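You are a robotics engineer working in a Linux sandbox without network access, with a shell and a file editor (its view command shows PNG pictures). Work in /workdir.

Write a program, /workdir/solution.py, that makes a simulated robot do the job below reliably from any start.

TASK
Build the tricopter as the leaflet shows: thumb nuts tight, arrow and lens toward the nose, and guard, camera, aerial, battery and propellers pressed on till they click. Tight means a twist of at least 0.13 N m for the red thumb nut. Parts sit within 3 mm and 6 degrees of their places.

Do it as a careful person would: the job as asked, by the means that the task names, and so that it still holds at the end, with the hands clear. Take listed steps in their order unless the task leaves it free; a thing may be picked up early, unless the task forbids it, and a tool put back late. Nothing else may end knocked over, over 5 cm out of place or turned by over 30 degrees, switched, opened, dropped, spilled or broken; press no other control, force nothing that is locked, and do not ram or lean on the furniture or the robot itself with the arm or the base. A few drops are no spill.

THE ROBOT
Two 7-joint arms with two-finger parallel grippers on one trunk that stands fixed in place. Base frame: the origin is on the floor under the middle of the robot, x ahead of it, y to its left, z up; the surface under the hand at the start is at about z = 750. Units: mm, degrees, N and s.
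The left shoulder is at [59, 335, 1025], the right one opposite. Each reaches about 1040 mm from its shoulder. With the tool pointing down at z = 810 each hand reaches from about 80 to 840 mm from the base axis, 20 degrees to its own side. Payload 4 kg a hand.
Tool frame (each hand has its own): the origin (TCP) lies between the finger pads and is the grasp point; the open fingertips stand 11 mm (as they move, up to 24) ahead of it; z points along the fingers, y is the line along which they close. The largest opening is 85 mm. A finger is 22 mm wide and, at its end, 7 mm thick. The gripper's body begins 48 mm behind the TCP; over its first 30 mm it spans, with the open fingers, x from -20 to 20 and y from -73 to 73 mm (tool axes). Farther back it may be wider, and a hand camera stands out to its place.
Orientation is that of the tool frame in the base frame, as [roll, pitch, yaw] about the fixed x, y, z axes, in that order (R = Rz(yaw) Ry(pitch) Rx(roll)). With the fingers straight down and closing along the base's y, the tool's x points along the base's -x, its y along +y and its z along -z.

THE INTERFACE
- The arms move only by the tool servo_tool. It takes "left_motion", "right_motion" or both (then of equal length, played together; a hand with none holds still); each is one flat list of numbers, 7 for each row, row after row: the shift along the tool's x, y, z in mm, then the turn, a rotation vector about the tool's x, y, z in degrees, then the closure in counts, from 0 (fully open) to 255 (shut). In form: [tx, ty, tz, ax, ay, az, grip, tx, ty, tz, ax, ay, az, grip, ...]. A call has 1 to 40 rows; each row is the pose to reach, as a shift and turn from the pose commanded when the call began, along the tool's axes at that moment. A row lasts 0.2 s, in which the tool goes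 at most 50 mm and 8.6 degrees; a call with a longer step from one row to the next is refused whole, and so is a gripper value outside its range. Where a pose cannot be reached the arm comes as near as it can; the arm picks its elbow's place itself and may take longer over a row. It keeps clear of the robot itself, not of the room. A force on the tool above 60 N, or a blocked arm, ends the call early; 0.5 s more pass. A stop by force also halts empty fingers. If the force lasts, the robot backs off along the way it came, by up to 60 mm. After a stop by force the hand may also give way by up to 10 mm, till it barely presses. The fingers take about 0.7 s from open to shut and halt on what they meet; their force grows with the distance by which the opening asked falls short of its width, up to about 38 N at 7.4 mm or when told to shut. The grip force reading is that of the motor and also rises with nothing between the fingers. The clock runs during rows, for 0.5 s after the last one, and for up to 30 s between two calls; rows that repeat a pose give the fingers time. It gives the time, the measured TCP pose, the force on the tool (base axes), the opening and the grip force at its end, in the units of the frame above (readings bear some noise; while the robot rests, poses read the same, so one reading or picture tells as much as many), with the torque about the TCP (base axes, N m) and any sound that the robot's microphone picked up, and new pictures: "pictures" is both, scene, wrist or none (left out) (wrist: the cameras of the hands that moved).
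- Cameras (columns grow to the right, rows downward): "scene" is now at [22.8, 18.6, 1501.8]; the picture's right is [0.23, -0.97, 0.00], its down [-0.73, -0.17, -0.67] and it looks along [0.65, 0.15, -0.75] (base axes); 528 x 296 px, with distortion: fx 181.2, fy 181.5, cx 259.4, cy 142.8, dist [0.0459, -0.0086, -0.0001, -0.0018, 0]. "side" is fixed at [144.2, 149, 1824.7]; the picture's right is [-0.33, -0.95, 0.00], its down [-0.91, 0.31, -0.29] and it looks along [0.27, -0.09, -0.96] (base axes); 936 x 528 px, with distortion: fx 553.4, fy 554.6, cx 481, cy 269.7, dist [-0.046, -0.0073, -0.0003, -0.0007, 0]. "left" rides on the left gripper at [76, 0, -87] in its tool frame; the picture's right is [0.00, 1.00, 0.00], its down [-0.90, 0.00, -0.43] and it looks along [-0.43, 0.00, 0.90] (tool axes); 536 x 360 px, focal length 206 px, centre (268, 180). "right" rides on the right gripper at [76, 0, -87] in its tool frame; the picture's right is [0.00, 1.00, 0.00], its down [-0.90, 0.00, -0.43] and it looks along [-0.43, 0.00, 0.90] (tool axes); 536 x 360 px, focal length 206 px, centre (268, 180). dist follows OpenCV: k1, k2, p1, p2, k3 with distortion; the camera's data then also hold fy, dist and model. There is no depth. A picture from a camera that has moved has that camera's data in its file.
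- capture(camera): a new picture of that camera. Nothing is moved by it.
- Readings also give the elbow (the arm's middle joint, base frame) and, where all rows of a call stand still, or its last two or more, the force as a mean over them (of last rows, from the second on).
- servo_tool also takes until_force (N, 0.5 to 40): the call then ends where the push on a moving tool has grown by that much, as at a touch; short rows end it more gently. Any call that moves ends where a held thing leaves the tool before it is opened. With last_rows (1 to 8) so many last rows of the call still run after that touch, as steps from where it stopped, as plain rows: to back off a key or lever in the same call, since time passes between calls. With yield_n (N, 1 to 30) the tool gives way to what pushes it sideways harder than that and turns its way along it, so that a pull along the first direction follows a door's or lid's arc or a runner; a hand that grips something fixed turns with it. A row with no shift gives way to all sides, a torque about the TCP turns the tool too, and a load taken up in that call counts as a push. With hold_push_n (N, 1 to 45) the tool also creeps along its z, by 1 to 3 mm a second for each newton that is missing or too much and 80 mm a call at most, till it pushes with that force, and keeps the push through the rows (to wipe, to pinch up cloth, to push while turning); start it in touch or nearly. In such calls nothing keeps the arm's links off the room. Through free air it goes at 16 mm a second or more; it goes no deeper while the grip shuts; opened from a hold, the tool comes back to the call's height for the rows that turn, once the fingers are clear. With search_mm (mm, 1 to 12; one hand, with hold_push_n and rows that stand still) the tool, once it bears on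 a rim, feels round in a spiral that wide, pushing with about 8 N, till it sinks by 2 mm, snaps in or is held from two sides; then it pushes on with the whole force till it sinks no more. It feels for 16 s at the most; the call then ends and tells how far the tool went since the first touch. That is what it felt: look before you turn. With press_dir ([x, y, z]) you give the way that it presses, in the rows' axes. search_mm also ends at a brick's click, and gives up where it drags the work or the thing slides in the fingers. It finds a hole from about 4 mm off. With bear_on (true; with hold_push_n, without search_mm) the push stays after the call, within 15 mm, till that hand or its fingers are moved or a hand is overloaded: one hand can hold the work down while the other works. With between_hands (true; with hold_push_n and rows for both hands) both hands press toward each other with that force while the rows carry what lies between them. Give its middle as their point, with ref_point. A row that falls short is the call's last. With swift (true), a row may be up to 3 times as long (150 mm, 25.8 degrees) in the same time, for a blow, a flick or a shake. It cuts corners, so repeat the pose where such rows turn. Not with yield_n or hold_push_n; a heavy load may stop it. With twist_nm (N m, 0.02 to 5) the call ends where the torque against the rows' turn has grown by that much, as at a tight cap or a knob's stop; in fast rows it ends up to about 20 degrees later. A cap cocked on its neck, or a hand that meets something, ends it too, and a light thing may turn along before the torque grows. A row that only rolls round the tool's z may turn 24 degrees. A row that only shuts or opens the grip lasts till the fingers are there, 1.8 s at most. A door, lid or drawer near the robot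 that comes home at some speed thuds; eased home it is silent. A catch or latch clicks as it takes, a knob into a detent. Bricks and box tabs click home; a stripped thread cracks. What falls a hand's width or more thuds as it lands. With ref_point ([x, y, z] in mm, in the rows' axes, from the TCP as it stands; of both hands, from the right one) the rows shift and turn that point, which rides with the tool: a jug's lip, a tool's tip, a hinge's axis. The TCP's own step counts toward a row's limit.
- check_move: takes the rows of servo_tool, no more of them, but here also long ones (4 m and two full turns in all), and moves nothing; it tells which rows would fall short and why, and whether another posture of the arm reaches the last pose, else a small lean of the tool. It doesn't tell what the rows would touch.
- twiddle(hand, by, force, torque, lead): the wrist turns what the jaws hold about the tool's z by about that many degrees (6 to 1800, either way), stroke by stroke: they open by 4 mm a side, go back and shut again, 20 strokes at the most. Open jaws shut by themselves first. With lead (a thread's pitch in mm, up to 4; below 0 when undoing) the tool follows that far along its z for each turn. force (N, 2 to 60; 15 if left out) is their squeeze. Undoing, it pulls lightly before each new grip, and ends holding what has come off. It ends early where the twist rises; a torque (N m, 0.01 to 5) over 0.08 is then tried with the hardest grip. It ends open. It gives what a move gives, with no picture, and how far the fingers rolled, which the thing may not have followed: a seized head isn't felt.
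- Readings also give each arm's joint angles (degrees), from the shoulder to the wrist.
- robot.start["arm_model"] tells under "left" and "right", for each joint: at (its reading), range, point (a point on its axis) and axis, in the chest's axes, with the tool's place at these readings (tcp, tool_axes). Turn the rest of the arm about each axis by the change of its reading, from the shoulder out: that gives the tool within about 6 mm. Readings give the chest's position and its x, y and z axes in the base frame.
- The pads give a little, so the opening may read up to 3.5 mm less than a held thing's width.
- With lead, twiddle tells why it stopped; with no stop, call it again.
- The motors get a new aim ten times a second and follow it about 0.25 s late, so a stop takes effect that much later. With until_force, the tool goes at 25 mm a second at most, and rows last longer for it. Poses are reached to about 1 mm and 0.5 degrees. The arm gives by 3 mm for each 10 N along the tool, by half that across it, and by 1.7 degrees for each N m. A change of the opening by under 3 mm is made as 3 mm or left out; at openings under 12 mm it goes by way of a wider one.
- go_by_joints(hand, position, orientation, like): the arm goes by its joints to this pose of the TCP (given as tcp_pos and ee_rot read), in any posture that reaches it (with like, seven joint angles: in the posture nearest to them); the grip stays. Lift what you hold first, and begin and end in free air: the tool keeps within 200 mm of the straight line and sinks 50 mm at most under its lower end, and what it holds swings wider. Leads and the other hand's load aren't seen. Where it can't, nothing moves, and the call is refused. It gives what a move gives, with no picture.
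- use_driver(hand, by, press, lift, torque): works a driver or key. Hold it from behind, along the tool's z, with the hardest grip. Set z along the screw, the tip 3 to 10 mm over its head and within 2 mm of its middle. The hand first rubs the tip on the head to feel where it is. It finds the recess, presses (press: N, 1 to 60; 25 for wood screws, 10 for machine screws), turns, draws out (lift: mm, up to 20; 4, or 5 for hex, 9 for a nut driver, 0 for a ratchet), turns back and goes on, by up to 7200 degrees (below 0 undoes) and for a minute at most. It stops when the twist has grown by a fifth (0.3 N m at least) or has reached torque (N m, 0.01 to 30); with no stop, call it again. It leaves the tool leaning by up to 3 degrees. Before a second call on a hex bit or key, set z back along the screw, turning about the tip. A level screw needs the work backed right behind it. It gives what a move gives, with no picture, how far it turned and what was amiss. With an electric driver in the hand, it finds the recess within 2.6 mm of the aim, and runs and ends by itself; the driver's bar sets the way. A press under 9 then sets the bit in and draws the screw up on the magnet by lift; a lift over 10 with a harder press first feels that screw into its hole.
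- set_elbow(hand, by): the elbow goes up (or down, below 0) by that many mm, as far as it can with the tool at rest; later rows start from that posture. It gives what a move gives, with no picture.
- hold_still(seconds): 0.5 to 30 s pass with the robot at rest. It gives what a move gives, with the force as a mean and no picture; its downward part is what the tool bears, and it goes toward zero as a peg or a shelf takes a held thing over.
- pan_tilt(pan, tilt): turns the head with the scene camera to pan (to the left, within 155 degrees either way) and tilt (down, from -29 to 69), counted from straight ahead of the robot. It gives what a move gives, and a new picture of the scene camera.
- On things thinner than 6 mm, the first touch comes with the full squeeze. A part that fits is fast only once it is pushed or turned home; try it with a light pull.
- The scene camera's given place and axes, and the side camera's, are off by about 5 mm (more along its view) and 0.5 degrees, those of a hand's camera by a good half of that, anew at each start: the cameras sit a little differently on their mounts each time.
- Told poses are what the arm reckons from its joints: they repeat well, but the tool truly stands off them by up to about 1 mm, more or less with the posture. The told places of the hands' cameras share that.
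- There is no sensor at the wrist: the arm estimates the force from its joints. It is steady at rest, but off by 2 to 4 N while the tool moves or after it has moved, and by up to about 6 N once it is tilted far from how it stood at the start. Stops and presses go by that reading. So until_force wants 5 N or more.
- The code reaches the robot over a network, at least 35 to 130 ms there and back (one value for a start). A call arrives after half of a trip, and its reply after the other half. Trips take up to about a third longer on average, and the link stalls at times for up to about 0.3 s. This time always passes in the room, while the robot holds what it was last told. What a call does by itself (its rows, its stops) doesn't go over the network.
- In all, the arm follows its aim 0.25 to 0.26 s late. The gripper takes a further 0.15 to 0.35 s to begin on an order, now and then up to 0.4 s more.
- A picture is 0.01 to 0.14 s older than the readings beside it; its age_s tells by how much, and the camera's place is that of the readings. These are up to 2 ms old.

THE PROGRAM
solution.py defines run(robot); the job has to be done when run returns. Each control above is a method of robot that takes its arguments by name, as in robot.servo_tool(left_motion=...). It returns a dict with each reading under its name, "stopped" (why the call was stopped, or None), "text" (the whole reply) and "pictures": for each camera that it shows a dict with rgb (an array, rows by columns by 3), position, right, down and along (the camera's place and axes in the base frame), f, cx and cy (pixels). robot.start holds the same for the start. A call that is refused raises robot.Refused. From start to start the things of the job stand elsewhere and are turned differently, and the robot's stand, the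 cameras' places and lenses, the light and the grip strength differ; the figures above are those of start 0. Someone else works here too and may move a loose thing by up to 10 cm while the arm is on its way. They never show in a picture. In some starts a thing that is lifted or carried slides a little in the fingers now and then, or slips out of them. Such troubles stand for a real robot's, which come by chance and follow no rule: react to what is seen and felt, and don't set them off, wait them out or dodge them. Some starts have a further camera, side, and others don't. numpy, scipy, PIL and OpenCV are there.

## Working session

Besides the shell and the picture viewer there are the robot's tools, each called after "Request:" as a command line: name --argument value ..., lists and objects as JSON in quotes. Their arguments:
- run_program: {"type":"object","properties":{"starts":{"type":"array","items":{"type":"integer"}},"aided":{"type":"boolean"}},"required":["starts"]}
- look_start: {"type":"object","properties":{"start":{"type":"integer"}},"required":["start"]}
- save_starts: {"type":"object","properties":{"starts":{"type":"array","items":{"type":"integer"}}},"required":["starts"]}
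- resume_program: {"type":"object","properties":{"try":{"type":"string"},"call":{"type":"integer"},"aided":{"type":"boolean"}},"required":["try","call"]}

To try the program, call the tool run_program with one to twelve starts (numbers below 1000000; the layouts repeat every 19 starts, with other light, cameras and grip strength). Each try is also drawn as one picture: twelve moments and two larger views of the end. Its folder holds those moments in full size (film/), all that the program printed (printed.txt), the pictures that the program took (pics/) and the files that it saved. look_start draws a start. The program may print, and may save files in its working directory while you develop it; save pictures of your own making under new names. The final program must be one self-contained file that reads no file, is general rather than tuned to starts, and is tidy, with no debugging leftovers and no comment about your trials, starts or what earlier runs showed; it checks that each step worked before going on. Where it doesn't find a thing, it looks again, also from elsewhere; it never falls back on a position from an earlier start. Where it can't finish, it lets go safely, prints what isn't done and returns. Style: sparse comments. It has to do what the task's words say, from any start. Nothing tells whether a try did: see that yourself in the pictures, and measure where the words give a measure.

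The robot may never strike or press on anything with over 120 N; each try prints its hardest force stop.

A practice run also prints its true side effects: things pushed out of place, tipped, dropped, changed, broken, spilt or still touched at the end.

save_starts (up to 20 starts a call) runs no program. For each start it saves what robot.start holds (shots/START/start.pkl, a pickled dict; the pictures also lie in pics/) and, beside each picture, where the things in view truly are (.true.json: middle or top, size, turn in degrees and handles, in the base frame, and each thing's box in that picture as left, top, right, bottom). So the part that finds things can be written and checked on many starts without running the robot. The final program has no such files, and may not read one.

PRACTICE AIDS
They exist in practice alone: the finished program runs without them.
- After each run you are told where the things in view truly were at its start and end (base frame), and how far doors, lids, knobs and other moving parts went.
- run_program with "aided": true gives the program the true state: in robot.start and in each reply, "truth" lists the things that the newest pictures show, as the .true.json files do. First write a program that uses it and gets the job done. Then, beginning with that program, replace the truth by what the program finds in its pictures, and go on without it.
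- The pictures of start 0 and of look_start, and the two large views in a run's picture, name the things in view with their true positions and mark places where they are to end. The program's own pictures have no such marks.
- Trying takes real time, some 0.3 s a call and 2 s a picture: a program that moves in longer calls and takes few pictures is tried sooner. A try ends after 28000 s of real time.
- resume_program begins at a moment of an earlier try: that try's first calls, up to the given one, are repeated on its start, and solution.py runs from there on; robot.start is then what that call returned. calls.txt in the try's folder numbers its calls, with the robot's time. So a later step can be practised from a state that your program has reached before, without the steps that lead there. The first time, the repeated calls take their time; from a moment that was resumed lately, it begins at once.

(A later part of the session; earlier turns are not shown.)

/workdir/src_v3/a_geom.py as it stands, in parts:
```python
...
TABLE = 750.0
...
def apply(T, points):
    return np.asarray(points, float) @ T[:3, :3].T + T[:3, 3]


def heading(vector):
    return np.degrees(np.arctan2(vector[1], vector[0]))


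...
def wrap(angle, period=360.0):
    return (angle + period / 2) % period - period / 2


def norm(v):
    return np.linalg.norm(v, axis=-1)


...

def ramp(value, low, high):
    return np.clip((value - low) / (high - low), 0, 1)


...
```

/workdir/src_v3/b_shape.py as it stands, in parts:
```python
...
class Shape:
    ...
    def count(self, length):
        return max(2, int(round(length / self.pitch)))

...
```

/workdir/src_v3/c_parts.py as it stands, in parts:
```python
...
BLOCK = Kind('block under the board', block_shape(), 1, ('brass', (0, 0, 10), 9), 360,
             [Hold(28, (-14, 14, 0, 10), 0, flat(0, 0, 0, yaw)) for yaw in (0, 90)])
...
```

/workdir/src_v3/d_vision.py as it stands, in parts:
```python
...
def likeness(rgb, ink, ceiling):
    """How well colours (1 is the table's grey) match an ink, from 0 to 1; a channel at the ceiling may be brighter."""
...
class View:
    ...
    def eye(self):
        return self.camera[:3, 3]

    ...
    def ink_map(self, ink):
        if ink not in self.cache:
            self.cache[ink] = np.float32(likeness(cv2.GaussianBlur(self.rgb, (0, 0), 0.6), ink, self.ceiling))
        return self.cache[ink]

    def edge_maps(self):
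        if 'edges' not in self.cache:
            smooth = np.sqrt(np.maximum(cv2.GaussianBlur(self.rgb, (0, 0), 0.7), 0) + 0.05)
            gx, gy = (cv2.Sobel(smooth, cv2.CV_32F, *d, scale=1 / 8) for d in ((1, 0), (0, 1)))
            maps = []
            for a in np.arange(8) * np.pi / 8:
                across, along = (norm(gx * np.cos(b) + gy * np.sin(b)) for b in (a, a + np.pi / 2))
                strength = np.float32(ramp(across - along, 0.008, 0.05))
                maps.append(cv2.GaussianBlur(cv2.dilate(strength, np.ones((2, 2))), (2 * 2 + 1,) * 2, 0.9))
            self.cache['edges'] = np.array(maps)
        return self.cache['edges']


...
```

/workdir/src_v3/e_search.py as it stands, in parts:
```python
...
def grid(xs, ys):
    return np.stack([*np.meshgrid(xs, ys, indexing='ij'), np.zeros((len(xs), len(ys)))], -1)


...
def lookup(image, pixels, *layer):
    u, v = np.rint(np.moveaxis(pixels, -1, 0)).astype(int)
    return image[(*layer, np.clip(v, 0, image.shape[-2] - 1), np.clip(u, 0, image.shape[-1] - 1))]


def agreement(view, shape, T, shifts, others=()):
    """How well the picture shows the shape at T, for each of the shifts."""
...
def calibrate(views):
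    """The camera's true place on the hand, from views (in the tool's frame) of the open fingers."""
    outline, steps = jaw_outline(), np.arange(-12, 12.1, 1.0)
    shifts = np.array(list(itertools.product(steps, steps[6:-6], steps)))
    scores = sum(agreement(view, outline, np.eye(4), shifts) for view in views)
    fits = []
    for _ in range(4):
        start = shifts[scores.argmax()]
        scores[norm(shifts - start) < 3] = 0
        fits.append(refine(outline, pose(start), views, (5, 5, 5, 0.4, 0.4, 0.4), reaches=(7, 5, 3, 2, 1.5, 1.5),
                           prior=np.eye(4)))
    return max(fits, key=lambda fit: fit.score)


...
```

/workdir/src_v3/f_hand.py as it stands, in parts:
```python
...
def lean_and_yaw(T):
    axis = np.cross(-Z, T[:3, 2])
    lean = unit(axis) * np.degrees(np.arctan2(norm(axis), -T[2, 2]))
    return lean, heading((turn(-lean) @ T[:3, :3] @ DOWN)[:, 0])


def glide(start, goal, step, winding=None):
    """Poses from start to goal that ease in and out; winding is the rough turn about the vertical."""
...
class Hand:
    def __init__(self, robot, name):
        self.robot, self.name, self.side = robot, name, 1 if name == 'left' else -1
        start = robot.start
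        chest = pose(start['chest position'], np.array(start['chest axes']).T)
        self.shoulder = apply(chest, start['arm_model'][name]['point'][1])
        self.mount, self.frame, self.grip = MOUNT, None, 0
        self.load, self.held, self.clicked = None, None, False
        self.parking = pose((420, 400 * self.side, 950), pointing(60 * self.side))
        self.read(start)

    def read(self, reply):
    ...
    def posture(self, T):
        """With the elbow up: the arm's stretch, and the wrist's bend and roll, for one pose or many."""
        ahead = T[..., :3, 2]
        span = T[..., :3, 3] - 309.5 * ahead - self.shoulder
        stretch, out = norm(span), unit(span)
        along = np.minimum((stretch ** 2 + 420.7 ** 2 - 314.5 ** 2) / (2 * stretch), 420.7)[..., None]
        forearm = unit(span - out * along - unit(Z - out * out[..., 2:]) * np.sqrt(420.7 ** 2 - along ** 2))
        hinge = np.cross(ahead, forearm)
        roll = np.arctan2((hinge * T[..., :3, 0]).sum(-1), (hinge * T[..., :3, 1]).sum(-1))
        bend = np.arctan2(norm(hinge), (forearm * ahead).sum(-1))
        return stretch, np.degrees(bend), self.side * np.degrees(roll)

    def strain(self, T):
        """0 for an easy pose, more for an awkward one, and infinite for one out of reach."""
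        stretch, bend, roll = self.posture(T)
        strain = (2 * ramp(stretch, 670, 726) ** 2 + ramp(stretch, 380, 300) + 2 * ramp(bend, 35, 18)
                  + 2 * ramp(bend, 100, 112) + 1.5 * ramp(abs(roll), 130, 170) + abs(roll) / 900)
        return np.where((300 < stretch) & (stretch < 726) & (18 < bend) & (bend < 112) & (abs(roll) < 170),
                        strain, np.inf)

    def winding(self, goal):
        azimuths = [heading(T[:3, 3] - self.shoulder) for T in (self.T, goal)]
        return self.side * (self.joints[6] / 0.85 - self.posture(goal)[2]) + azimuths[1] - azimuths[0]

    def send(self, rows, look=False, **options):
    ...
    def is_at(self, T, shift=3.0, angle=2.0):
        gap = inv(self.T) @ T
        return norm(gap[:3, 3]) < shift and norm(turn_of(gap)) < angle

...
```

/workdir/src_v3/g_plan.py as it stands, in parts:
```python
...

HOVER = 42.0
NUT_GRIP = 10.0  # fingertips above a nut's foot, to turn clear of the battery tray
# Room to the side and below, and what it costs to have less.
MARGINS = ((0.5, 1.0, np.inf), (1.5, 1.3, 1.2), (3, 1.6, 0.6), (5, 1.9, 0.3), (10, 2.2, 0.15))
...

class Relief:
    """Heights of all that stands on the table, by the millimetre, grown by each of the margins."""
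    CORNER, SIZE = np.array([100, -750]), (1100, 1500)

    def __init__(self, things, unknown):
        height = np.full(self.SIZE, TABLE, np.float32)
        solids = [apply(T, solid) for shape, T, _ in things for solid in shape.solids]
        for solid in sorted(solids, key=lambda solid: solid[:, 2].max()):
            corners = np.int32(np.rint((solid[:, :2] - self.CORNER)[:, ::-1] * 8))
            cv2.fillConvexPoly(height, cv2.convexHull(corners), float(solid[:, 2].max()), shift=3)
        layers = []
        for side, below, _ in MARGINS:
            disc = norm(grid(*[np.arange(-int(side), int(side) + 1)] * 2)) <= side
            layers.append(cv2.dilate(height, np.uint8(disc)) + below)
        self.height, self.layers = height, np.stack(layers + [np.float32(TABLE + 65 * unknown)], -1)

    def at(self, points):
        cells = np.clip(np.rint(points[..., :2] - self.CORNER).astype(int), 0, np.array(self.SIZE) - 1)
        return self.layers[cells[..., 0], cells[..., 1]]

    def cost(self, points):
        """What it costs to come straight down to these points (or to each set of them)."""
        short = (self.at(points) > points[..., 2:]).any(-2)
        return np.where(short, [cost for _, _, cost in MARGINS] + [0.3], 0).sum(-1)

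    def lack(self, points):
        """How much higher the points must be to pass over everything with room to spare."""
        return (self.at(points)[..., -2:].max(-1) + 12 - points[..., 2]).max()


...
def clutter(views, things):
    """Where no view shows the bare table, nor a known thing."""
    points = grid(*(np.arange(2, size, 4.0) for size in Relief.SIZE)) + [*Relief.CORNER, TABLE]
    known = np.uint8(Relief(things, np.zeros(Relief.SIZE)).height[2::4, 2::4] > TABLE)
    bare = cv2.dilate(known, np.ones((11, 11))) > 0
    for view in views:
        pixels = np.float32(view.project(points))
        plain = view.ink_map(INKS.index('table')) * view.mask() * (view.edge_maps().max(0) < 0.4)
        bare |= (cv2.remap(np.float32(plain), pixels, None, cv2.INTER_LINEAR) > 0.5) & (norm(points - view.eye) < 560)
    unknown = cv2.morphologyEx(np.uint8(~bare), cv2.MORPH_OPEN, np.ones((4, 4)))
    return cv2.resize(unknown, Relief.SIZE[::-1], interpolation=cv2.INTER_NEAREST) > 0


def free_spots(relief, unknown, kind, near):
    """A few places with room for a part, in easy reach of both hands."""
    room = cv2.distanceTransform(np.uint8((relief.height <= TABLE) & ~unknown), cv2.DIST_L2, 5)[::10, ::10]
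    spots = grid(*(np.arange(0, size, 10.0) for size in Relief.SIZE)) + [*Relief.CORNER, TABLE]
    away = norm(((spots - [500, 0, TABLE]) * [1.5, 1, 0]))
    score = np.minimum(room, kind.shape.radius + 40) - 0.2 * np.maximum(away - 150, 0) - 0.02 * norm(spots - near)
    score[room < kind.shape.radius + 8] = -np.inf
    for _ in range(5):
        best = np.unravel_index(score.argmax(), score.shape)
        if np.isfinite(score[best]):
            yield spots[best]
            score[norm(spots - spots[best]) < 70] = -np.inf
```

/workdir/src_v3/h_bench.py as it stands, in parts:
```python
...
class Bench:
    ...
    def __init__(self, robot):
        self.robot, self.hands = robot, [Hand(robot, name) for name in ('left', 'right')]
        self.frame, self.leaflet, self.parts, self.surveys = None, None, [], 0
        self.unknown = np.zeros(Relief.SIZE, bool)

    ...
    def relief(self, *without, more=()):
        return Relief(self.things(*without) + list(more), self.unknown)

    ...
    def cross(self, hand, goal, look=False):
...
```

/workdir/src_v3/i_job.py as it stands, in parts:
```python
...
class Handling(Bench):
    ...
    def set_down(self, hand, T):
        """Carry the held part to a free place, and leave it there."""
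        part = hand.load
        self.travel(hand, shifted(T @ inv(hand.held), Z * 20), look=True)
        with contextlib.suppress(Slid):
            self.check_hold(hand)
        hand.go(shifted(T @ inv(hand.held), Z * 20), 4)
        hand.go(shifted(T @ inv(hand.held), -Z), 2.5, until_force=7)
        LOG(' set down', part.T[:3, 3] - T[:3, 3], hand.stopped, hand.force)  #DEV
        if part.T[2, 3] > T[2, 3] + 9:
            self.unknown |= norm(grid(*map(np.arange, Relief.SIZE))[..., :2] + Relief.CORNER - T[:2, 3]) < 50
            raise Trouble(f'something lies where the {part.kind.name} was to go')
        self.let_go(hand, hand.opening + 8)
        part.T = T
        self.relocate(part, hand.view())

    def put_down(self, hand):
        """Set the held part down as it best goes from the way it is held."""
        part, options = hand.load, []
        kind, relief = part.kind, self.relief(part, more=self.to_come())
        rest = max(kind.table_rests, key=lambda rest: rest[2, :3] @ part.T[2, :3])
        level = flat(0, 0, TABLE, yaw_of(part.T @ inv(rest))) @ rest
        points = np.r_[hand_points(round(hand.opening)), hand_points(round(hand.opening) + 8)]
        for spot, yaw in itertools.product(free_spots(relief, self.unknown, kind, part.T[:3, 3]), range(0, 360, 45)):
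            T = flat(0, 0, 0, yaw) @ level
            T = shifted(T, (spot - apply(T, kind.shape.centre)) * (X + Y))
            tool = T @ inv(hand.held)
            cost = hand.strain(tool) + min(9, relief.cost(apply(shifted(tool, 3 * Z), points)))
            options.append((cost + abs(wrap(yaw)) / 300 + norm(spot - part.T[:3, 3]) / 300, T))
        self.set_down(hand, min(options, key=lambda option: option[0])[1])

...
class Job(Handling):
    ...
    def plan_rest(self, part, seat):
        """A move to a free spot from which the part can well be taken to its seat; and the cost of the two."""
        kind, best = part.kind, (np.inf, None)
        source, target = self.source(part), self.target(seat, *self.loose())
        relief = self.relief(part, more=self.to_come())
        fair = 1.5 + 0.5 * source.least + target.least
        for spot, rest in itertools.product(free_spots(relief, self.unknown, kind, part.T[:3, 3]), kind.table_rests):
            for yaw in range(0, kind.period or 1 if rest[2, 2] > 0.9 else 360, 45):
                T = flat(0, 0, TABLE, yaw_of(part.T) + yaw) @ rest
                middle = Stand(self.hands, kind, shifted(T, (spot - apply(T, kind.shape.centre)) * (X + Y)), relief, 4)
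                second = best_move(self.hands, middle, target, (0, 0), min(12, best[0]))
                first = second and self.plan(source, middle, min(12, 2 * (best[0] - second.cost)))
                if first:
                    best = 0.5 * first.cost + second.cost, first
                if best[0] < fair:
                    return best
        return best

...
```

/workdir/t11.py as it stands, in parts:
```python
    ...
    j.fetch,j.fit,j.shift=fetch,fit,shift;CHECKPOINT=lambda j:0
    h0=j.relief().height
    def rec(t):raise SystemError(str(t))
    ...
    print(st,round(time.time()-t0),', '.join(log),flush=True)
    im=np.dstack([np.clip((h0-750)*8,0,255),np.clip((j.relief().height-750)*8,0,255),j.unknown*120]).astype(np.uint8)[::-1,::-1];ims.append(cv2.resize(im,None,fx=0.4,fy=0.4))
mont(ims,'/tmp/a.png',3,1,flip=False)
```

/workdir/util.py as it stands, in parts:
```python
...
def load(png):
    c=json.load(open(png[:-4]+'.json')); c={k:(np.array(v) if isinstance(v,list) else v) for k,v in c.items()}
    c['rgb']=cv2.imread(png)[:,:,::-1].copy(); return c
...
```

```bash
cd /workdir && ls runs | tail -3 && cat runs/019_start36/log.txt | cut -c1-1100
```

```text
018_start35
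018_start36
019_start36
[390 972s] resumed /workdir/runs/018_start36/state_972.3_0_0.pkl 972.3
[390 972s] CHECKPOINT 13 real 1445
[390 972s] fetch aerial right cost 6.0 tip [-6.  0. 16.] at [744.8  -62.79 756.62]
[391 972s] CHECK 32 {'stopped': None, 'text': 'every row is in reach', 'every row is in reach': ''}
[392 972s] CHECK 13 {'stopped': None, 'text': 'every row is in reach', 'every row is in reach': ''}
[393 972s] CHECK 1 {'stopped': None, 'text': 'every row is in reach', 'every row is in reach': ''}
[394 972s] CHECK 1 {'stopped': None, 'text': 'every row is in reach', 'every row is in reach': ''}
[395 972s] CHECK 3 {'stopped': None, 'text': 'right hand would fall short: row 2, 3 (row 2: joint 4 at its end (1 is at the shoulder); short by 492.0 mm and 0.0 degrees; another posture of the arm reaches the last pose)', 'right hand would fall short': 'row 2, 3 (row 2: joint 4 at its end (1 is at the shoulder); short by 492.0 mm and 0.0 degrees; another posture of the arm reaches the last pose)'}
[396 972s] CHECK 18 {'stopped': None, 'text': 'left hand would fall short: row 17, 18 (row 17: the arm would meet the other arm; short by 35.0 mm and 6.0 degrees; no clear posture reaches the last pose from here; it does with the tool turned by [-15.0, -2.0, 0.0] degrees about the base axes)', 'left hand would fall short': 'row 17, 18 (row 17: the arm would meet the other arm; short by 35.0 mm and 6.0 degrees; no clear posture reaches the last pose from here; it does with the tool turned by [-15.0, -2.0, 0.0] degrees about the base axes)'}
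[396 972s] {'left': {'at': [-7.4, 27.01, -38.41, 79.44, 16.67, 79.22, 148.98], 'range': [[-175.0, 175.0], [-126.0, 126.0], [-175.0, 175.0], [2.0, 145.0], [-175.0, 175.0], [-117.0, 117.0], [-175.0, 175.0]], 'point': [[60.0, 330.0, -128.4], [59.3, 335.3, 0.0], [153.2, 354.0, 187.4], [245.1, 360.9, 376.7], [417.7, 249.9, 339.6], [506.8, 196.1, 319.8], [506.7, 195.8, 152.3]], 'axis': [[0.0, 0.0, -1.0], [-0.1288, 0.9917, 0.0], [0.4504, 0.0585, 0.8909], [0.448, 0.8483, -0.2822], [0.8418, -0.5066, -0.1866], [0.5156, 0.8568, -0.0004], [0.0001, -0.0005, -1.0]], 'slides': [False, False, False, False, False, False, False], 'tcp': [506.8, 195.7, 10.3], 'tool_axes': [[-1.0, 0.0004, -0.0001], [0.0004, 1.0, -0.0005], [0.0001, -0.0005, -1.0]]}, 'right': {'at': [-27.32, 26.72, -54.56, 91.58, 22.52, 73.46, 149.08], 'range': [[-175.0, 175.0], [-126.0, 126.0], [-175.0, 175.0], [2.0, 145.0], [-175.0, 175.0], [-117.0, 117.0], [-175.0, 175.0]], 'point': [[60.0, -330.0, -128.4], [57.5, -334.8, 0.0], [138.6, -383.8, 187.9], [220.3, -421.8, 378.2], [389.3, -313.9, 321.1], [476.4, -261.7, 290.9], [476.3, -261.
[397 981s] [-56.2, 68.8, -112.4, 107.5, 62.2, 103.3, 61.1] [265.0, -661.9, 1183.1]
[398 985s] t: 985.2
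left_tcp_pos: [420.2, 400.4, 949.7]
left_ee_rot: [179.9, -0.1, -119.9]
left_wrist_force: [0.3, 1.2, 0.6]
left_wrist_torque: [-0.22, -0.06, 0.19]
left_opening: 17.7
left_gripper_force: 0.1
left_joint angles: [25.1, 17.5, 46.5, 110.0, -14.8, 58.7, 147.8]
left_elbow: [182.0, 281.0, 1425.1]
right_tcp_pos: [419.4, -399.6, 950.4]
right_ee_rot: [-179.7, -0.1, 119.9]
right_wrist_force: [-0.1, 0.0, 0.4]
right_wrist_torque: [0.08, -0.09, 0.13]
right_opening: 21.7
right_gripper_force: 0.1
right_joint angles: [-33.3, 16.7, -28.0, 108.1, 9.3, 57.7, 121.2]
right_elbow: [155.1, -399.9, 1428.9]
right hand out of reach, approached as far as the arm can: row 1
chest position: [0.1, 0.1, 1024.6]
chest axes: [[1.0, 0.0, 0.0], [0.0, 1.0, 0.0], [0.0, 0.0, 1.0]]
head pan, tilt: [3.5, 54.8]
[399 988s] t: 987.7
left_tcp_pos: [420.1, 400.4, 949.7]
left_ee_rot: [179.9, -0.1, -119.9]
left_wrist_force: [0.5, 1.3, 0.6]
left_wrist_torque: [-0.25, -0.1, 0.11]
left_opening: 17.7
left_gripper_force: 0.1
left_joint angles: [25.1, 17.5, 46.5, 110.0, -14.8, 58.7, 147.8]
left_elbow: [182.0, 281.0, 1425.1]
right_tcp_pos: [485.0, -245.7, 1062.6]
right_ee_rot: [180.0, -0.1, 179.9]
right_wrist_force: [-0.3, 1.1, -0.7]
right_wrist_torque: [-0.13, -0.23, -0.06]
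right_opening: 21.7
right_gripper_force: 0.1
right_joint angles: [-28.2, 29.6, -64.8, 81.4, 26.5, 85.6, 144.2]
right_elbow: [234.0, -434.1, 1394.0]
chest position: [0.1, 0.1, 1024.6]
chest axes: [[1.0, 0.0, 0.0], [0.0, 1.0, 0.0], [0.0, 0.0, 1.0]]
head pan, tilt: [3.5, 54.8]
[400 988s] CHECK 3 {'stopped': None, 'text': 'every row is in reach', 'every row is in reach': ''}
[401 988s] CHECK 1 {'stopped': None, 'text': 'every row is in reach', 'every row is in reach': ''}
[402 988s] CHECK 1 {'stopped': None, 'text': 'every row is in reach', 'every row is in reach': ''}
[403 988s] CHECK 1 {'stopped': None, 'text': 'every row is in reach', 'every row is in reach': ''}
[404 988s] CHECK 3 {'stopped': None, 'text': 'left hand would fall short: row 2, 3 (row 2: joint 4 at its end (1 is at the shoulder); short by 502.0 mm and 0.0 degrees; another posture of the arm reaches the last pose)', 'left hand would fall short': 'row 2, 3 (row 2: joint 4 at its end (1 is at the shoulder); short by 502.0 mm and 0.0 degrees; another posture of the arm reaches the last pose)'}
[405 988s] CHECK 18 {'stopped': None, 'text': 'left hand would fall short: row 16, 17, 18 (row 16: the arm would meet the other arm; short by 28.0 mm and 5.0 degrees; no clear posture reaches the last pose from here; it does with the tool turned by [2.0, -15.0, 0.0] degrees about the base axes)', 'left hand would fall short': 'row 16, 17, 18 (row 16: the arm would meet the other arm; short by 28.0 mm and 5.0 degrees; no clear posture reaches the last pose from here; it does with the tool turned by [2.0, -15.0, 0.0] degrees about the base axes)'}
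[405 988s] {'left': {'at': [-7.4, 27.01, -38.41, 79.44, 16.67, 79.22, 148.98], 'range': [[-175.0, 175.0], [-126.0, 126.0], [-175.0, 175.0], [2.0, 145.0], [-175.0, 175.0], [-117.0, 117.0], [-175.0, 175.0]], 'point': [[60.0, 330.0, -128.4], [59.3, 335.3, 0.0], [153.2, 354.0, 187.4], [245.1, 360.9, 376.7], [417.7, 249.9, 339.6], [506.8, 196.1, 319.8], [506.7, 195.8, 152.3]], 'axis': [[0.0, 0.0, -1.0], [-0.1288, 0.9917, 0.0], [0.4504, 0.0585, 0.8909], [0.448, 0.8483, -0.2822], [0.8418, -0.5066, -0.1866], [0.5156, 0.8568, -0.0004], [0.0001, -0.0005, -1.0]], 'slides': [False, False, False, False, False, False, False], 'tcp': [506.8, 195.7, 10.3], 'tool_axes': [[-1.0, 0.0004, -0.0001], [0.0004, 1.0, -0.0005], [0.0001, -0.0005, -1.0]]}, 'right': {'at': [-27.32, 26.72, -54.56, 91.58, 22.52, 73.46, 149.08], 'range': [[-175.0, 175.0], [-126.0, 126.0], [-175.0, 175.0], [2.0, 145.0], [-175.0, 175.0], [-117.0, 117.0], [-175.0, 175.0]], 'point': [[60.0, -330.0, -128.4], [57.5, -334.8, 0.0], [138.6, -383.8, 187.9], [220.3, -421.8, 378.2], [389.3, -313.9, 321.1], [476.4, -261.7, 290.9], [476.3, -261.
[406 991s] [25.1, 17.5, 46.5, 110.0, -14.8, 58.7, 147.8] [234.0, -434.1, 1394.0]
[407 992s] t: 992.5
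left_tcp_pos: [420.2, 400.4, 949.7]
left_ee_rot: [179.9, -0.1, -119.9]
left_wrist_force: [0.5, 1.3, 0.5]
left_wrist_torque: [-0.26, -0.1, 0.11]
left_opening: 17.7
left_gripper_force: 0.0
left_joint angles: [25.1, 17.5, 46.5, 110.0, -14.8, 58.7, 147.8]
left_elbow: [182.0, 281.0, 1425.1]
right_tcp_pos: [484.7, -246.5, 1062.1]
right_ee_rot: [180.0, -0.1, 179.8]
right_wrist_force: [0.1, 1.0, -0.1]
right_wrist_torque: [-0.16, 0.03, 0.07]
right_opening: 21.7
right_gripper_force: 0.0
right_joint angles: [-13.2, 20.7, -35.1, 82.1, 11.8, 81.0, 157.8]
right_elbow: [199.9, -369.0, 1419.9]
right hand out of reach, approached as far as the arm can: row 1
chest position: [0.1, 0.1, 1024.6]
chest axes: [[1.0, 0.0, 0.0], [0.0, 1.0, 0.0], [0.0, 0.0, 1.0]]
head pan, tilt: [3.5, 54.8]
[408 995s] t: 994.7
left_tcp_pos: [420.2, 400.4, 949.6]
left_ee_rot: [179.8, -0.1, -119.9]
left_wrist_force: [0.7, 1.4, 0.5]
left_wrist_torque: [-0.3, -0.07, 0.15]
left_opening: 17.7
left_gripper_force: 0.0
left_joint angles: [25.1, 17.5, 46.5, 110.0, -14.8, 58.7, 147.8]
left_elbow: [182.0, 281.0, 1425.1]
right_tcp_pos: [484.6, -246.6, 1062.2]
right_ee_rot: [179.9, -0.1, 180.0]
right_wrist_force: [0.0, 0.0, -0.5]
right_wrist_torque: [0.0, -0.03, 0.03]
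right_opening: 21.7
right_gripper_force: 0.0
right_joint angles: [-28.2, 29.2, -64.2, 81.6, 26.0, 85.3, 144.9]
right_elbow: [232.1, -432.0, 1394.9]
chest position: [0.1, 0.1, 1024.6]
chest axes: [[1.0, 0.0, 0.0], [0.0, 1.0, 0.0], [0.0, 0.0, 1.0]]
head pan, tilt: [3.5, 54.8]
```

```bash
cd /workdir && cat > /tmp/ed.py <<'E'
def sub(f, *pairs):
    p = '/workdir/src/' + f
    s = open(p).read()
    for a, b in zip(pairs[::2], pairs[1::2]):
        assert s.count(a) == 1, (f, s.count(a), a)
        s = s.replace(a, b)
    open(p, 'w').write(s)
E
cp /tmp/ed.py ed.py; cat > /tmp/e1.py <<'E'
from ed import sub
sub('d_vision.py',
"self.cache[ink] = np.float32(likeness(", "self.cache[ink] = np.float16(likeness(",
"self.cache['edges'] = np.array(maps)", "self.cache['edges'] = np.float16(maps)",
"(2 * 2 + 1,) * 2", "(5, 5)")
sub('e_search.py',
"    return image[(*layer, np.clip(v, 0, image.shape[-2] - 1), np.clip(u, 0, image.shape[-1] - 1))]",
"    return np.float32(image[(*layer, np.clip(v, 0, image.shape[-2] - 1), np.clip(u, 0, image.shape[-1] - 1))])",
"    scores = sum(agreement(view, outline, np.eye(4), shifts) for view in views)\n",
"    scores = np.concatenate([sum(agreement(view, outline, np.eye(4), some) for view in views)\n                             for some in np.array_split(shifts, 8)])\n")
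sub('g_plan.py',
'''class Relief:
    """Heights of all that stands on the table, by the millimetre, grown by each of the margins."""
    CORNER, SIZE = np.array([100, -750]), (1100, 1500)

    def __init__(self, things, unknown):
        height = np.full(self.SIZE, TABLE, np.float32)
        solids = [apply(T, solid) for shape, T, _ in things for solid in shape.solids]
        for solid in sorted(solids, key=lambda solid: solid[:, 2].max()):
            corners = np.int32(np.rint((solid[:, :2] - self.CORNER)[:, ::-1] * 8))
            cv2.fillConvexPoly(height, cv2.convexHull(corners), float(solid[:, 2].max()), shift=3)
        layers = []
        for side, below, _ in MARGINS:
            disc = norm(grid(*[np.arange(-int(side), int(side) + 1)] * 2)) <= side
            layers.append(cv2.dilate(height, np.uint8(disc)) + below)
        self.height, self.layers = height, np.stack(layers + [np.float32(TABLE + 65 * unknown)], -1)

    def at(self, points):
        cells = np.clip(np.rint(points[..., :2] - self.CORNER).astype(int), 0, np.array(self.SIZE) - 1)
        return self.layers[cells[..., 0], cells[..., 1]]
''', '''def height_map(things):
    """How high things stand over the table, by the millimetre."""
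    height = np.zeros(MAP_SIZE, np.float32)
    solids = [apply(T, solid) - MAP_CORNER for shape, T, _ in things for solid in shape.solids]
    for solid in sorted(solids, key=lambda solid: solid[:, 2].max()):
        corners = np.int32(np.rint(solid[:, 1::-1] * 8))
        cv2.fillConvexPoly(height, cv2.convexHull(corners), float(solid[:, 2].max()), shift=3)
    return height


def map_points(pitch):
    return grid(*(np.arange(pitch // 2, size, pitch) for size in MAP_SIZE)) + MAP_CORNER


class Relief:
    """The height map, grown by each of the margins; what is unknown is taken to be high."""

    def __init__(self, things, unknown):
        height, self.layers = height_map(things), np.empty((*MAP_SIZE, len(MARGINS) + 1), np.float16)
        for k, (side, below, _) in enumerate(MARGINS):
            disc = norm(grid(*[np.arange(-int(side), int(side) + 1)] * 2)) <= side
            self.layers[..., k] = cv2.dilate(height, np.uint8(disc)) + below
        self.layers[..., -1] = np.uint8(unknown) * 65
        self.free = (height == 0) & ~unknown

    def at(self, points):
        cells = np.clip(np.rint(points - MAP_CORNER)[..., :2].astype(int), 0, np.array(MAP_SIZE) - 1)
        return self.layers[cells[..., 0], cells[..., 1]] + np.float32([TABLE])
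''',
"HOVER = 42.0\n", "HOVER = 42.0\nMAP_CORNER, MAP_SIZE = np.array([100, -750, TABLE]), (1100, 1500)\n",
'''    points = grid(*(np.arange(2, size, 4.0) for size in Relief.SIZE)) + [*Relief.CORNER, TABLE]
    known = np.uint8(Relief(things, np.zeros(Relief.SIZE)).height[2::4, 2::4] > TABLE)
''', '''    points, known = map_points(4), np.uint8(height_map(things)[2::4, 2::4] > 0)
''',
"Relief.SIZE[::-1]", "MAP_SIZE[::-1]",
'''def free_spots(relief, unknown, kind, near):''', '''def free_spots(relief, kind, near):''',
'''    room = cv2.distanceTransform(np.uint8((relief.height <= TABLE) & ~unknown), cv2.DIST_L2, 5)[::10, ::10]
    spots = grid(*(np.arange(0, size, 10.0) for size in Relief.SIZE)) + [*Relief.CORNER, TABLE]
    away = norm(((spots - [500, 0, TABLE]) * [1.5, 1, 0]))
''', '''    spots, room = map_points(10), cv2.distanceTransform(np.uint8(relief.free), cv2.DIST_L2, 5)[5::10, 5::10]
    away = norm((spots - [500, 0, TABLE]) * [1.5, 1, 0])
''')
sub('h_bench.py', "np.zeros(Relief.SIZE, bool)", "np.zeros(MAP_SIZE, bool)")
sub('i_job.py',
"            self.unknown |= norm(grid(*map(np.arange, Relief.SIZE))[..., :2] + Relief.CORNER - T[:2, 3]) < 50\n",
"            self.unknown |= height_map([(BLOCK.shape, T @ np.diag([3, 3, 1, 1]), 0)]) > 0\n",
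"free_spots(relief, self.unknown, kind, part.T[:3, 3]), range", "free_spots(relief, kind, part.T[:3, 3]), range",
"free_spots(relief, self.unknown, kind, part.T[:3, 3]), kind", "free_spots(relief, kind, part.T[:3, 3]), kind")

sub('f_hand.py',
'''        """With the elbow up: the arm's stretch, and the wrist's bend and roll, for one pose or many."""''',
'''        """With the elbow up: the arm's stretch, and the wrist's swing, bend and roll, for one pose or many."""''',
'''        hinge = np.cross(ahead, forearm)
        roll = np.arctan2((hinge * T[..., :3, 0]).sum(-1), (hinge * T[..., :3, 1]).sum(-1))
        bend = np.arctan2(norm(hinge), (forearm * ahead).sum(-1))
        return stretch, np.degrees(bend), self.side * np.degrees(roll)
''', '''        hinge = np.cross(ahead, forearm)
        roll = np.degrees(np.arctan2((hinge * T[..., :3, 0]).sum(-1), (hinge * T[..., :3, 1]).sum(-1)))
        return stretch, angle_between(hinge, np.cross(out, Z)), angle_between(forearm, ahead), self.side * roll
''',
'''        stretch, bend, roll = self.posture(T)
        strain = (2 * ramp(stretch, 670, 726) ** 2 + ramp(stretch, 380, 300) + 2 * ramp(bend, 35, 18)
                  + 2 * ramp(bend, 100, 112) + 1.5 * ramp(abs(roll), 130, 170) + abs(roll) / 900)
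        return np.where((300 < stretch) & (stretch < 726) & (18 < bend) & (bend < 112) & (abs(roll) < 170),
                        strain, np.inf)

    def winding(self, goal):
        azimuths = [heading(T[:3, 3] - self.shoulder) for T in (self.T, goal)]
        return self.side * (self.joints[6] / 0.85 - self.posture(goal)[2]) + azimuths[1] - azimuths[0]
''', '''        stretch, swing, bend, roll = self.posture(T)
        other = self.parking[:2, 3] * [1, -1]
        apart = np.minimum(*(norm(T[..., :2, 3] - back * T[..., :2, 2] - other) for back in (0, 300)))
        shares = np.array([ramp(stretch, 670, 726) ** 2, ramp(stretch, 380, 300), ramp(swing, 65, 100),
                           ramp(bend - swing / 8, 35, 18), ramp(bend, 100, 112), ramp(abs(roll), 130, 170),
                           ramp(apart, 280, 200)])
        strain = np.tensordot([2, 1, 2, 2, 2, 1.5, 2], shares, 1) + abs(roll) / 900
        for miss in self.misses:
            strain += 4 * ((norm(T[..., :3, 3] - miss[:3, 3]) < 70) & (norm(T[..., :3, :3] - miss[:3, :3]).max(-1) < 0.5))
        return np.where(shares.max(0) < 1, strain, np.inf)

    def winding(self, goal):
        """The turn about the vertical, on the way to goal, that keeps the wrist's roll within its range."""
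        rolls = np.unwrap([self.joints[6], *self.posture(np.array(glide(self.T, goal, 30)))[3]], period=360)
        return wrap(lean_and_yaw(goal)[1] - lean_and_yaw(self.T)[1]) + self.side * (rolls[-1] - wrap(rolls[-1]))

    def straighten(self):
        """Bring the parked arm back to the posture that the plans take it to have."""
        with contextlib.suppress(self.robot.Refused):
            if self.joints[5] < 0 or abs(self.joints[4]) > 110 or not self.is_at(self.parking, 20, 10):
                angles = Rotation.from_matrix(self.parking[:3, :3]).as_euler('xyz', degrees=True)
                self.read(self.robot.go_by_joints(hand=self.name, position=self.parking[:3, 3].tolist(),
                                                  orientation=angles.tolist(), like=[0, 20, 0, 105, 0, 55, 90]))
            if self.reply[self.name + '_elbow'][2] < self.shoulder[2] + 300:
                self.read(self.robot.set_elbow(hand=self.name, by=300))
''',
"self.load, self.held, self.clicked = None, None, False", "self.load, self.held, self.clicked, self.misses = None, None, False, []")
sub('a_geom.py', '''def ramp(''', '''def angle_between(a, b):
    return np.degrees(np.arctan2(norm(np.cross(a, b)), (a * b).sum(-1)))


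def ramp(''')
E
PYTHONPATH=/workdir python /tmp/e1.py; sed -i 's/Relief\.SIZE/MAP_SIZE/g' hooks.py; sed -i 's/j.relief().height-750/height_map(j.things())/; s/h0=j.relief().height/h0=height_map(j.things())+750/' t11.py
python t21.py; grep -h "left_joint\|right_joint" runs/018_start26/replies.txt | head -40 | tail -12; python - <<'E'
exec(open('/workdir/dev.py').read())
class Rb:
    def __init__(s,st):s.start=pickle.load(open(f'/workdir/shots/{st}/start.pkl','rb'))
for n in ('left','right'):
    h=Hand(Rb(0),n);print(h.posture(h.parking),h.strain(h.parking),h.posture(h.T),h.joints)
E
```

```text
import 97 now 97 0.0
views 116 now 117 0.1
calibrate 165 now 120 1.2
frame 165 now 155 2.6
leaflet 165 now 165 3.4
stock 203 now 186 45.1
clutter 203 now 186 45.2
left motor arm 266 now 266 46.4
clamp plate 266 now 191 47.1
left thumb nut 266 now 267 48.3
sleeve 1 304 now 304 50.4
board 304 now 191 51.0
guard 304 now 191 51.6
aerial 304 now 191 52.2
camera 304 now 191 52.7
battery 304 now 195 53.5
left propeller 304 now 267 54.6
left_joint angles: [18.1, 47.8, -11.0, 78.7, 10.0, 54.5, 38.9]
right_joint angles: [-60.4, 32.7, -73.0, 107.2, 34.0, 66.6, 95.0]
left_joint angles: [8.9, 55.0, -31.8, 70.4, 29.1, 62.2, 116.9]
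right_joint angles: [-60.4, 32.7, -73.0, 107.2, 34.0, 66.6, 95.0]
left_joint angles: [30.5, 49.7, 7.5, 73.4, -6.9, 57.4, -24.6]
right_joint angles: [-60.4, 32.7, -73.0, 107.2, 34.0, 66.6, 95.0]
left_joint angles: [40.2, 50.4, 24.0, 75.4, -21.5, 58.5, -82.7]
right_joint angles: [-60.4, 32.7, -73.0, 107.2, 34.0, 66.6, 95.0]
left_joint angles: [3.8, 43.1, -13.3, 89.2, 12.0, 49.0, 51.7]
right_joint angles: [-60.4, 32.7, -73.0, 107.2, 34.0, 66.6, 95.0]
left_joint angles: [3.8, 43.7, -13.1, 89.7, 12.2, 47.9, 51.6]
right_joint angles: [-60.4, 32.7, -73.0, 107.2, 34.0, 66.6, 95.0]
(np.float64(435.4064453117615), np.float64(4.520922161429933e-15), np.float64(56.62703188808526), np.float64(130.17172312636288)) 0.1510748651567889 (np.float64(558.8094140806534), np.float64(0.03557461610530784), np.float64(71.56714383051755), np.float64(160.2644683367851)) [-9.7, 34.2, -49.4, 81.5, 26.1, 76.1, 139.1]
(np.float64(436.66106153287353), np.float64(1.1279813464635584e-15), np.float64(56.69843127587554), np.float64(130.20076729403036)) 0.15219629274172766 (np.float64(556.3799624371594), np.float64(0.020649316578911177), np.float64(79.83113583205204), np.float64(168.26931987709574)) [-28.8, 29.6, -65.6, 81.9, 26.9, 85.4, 144.0]
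```

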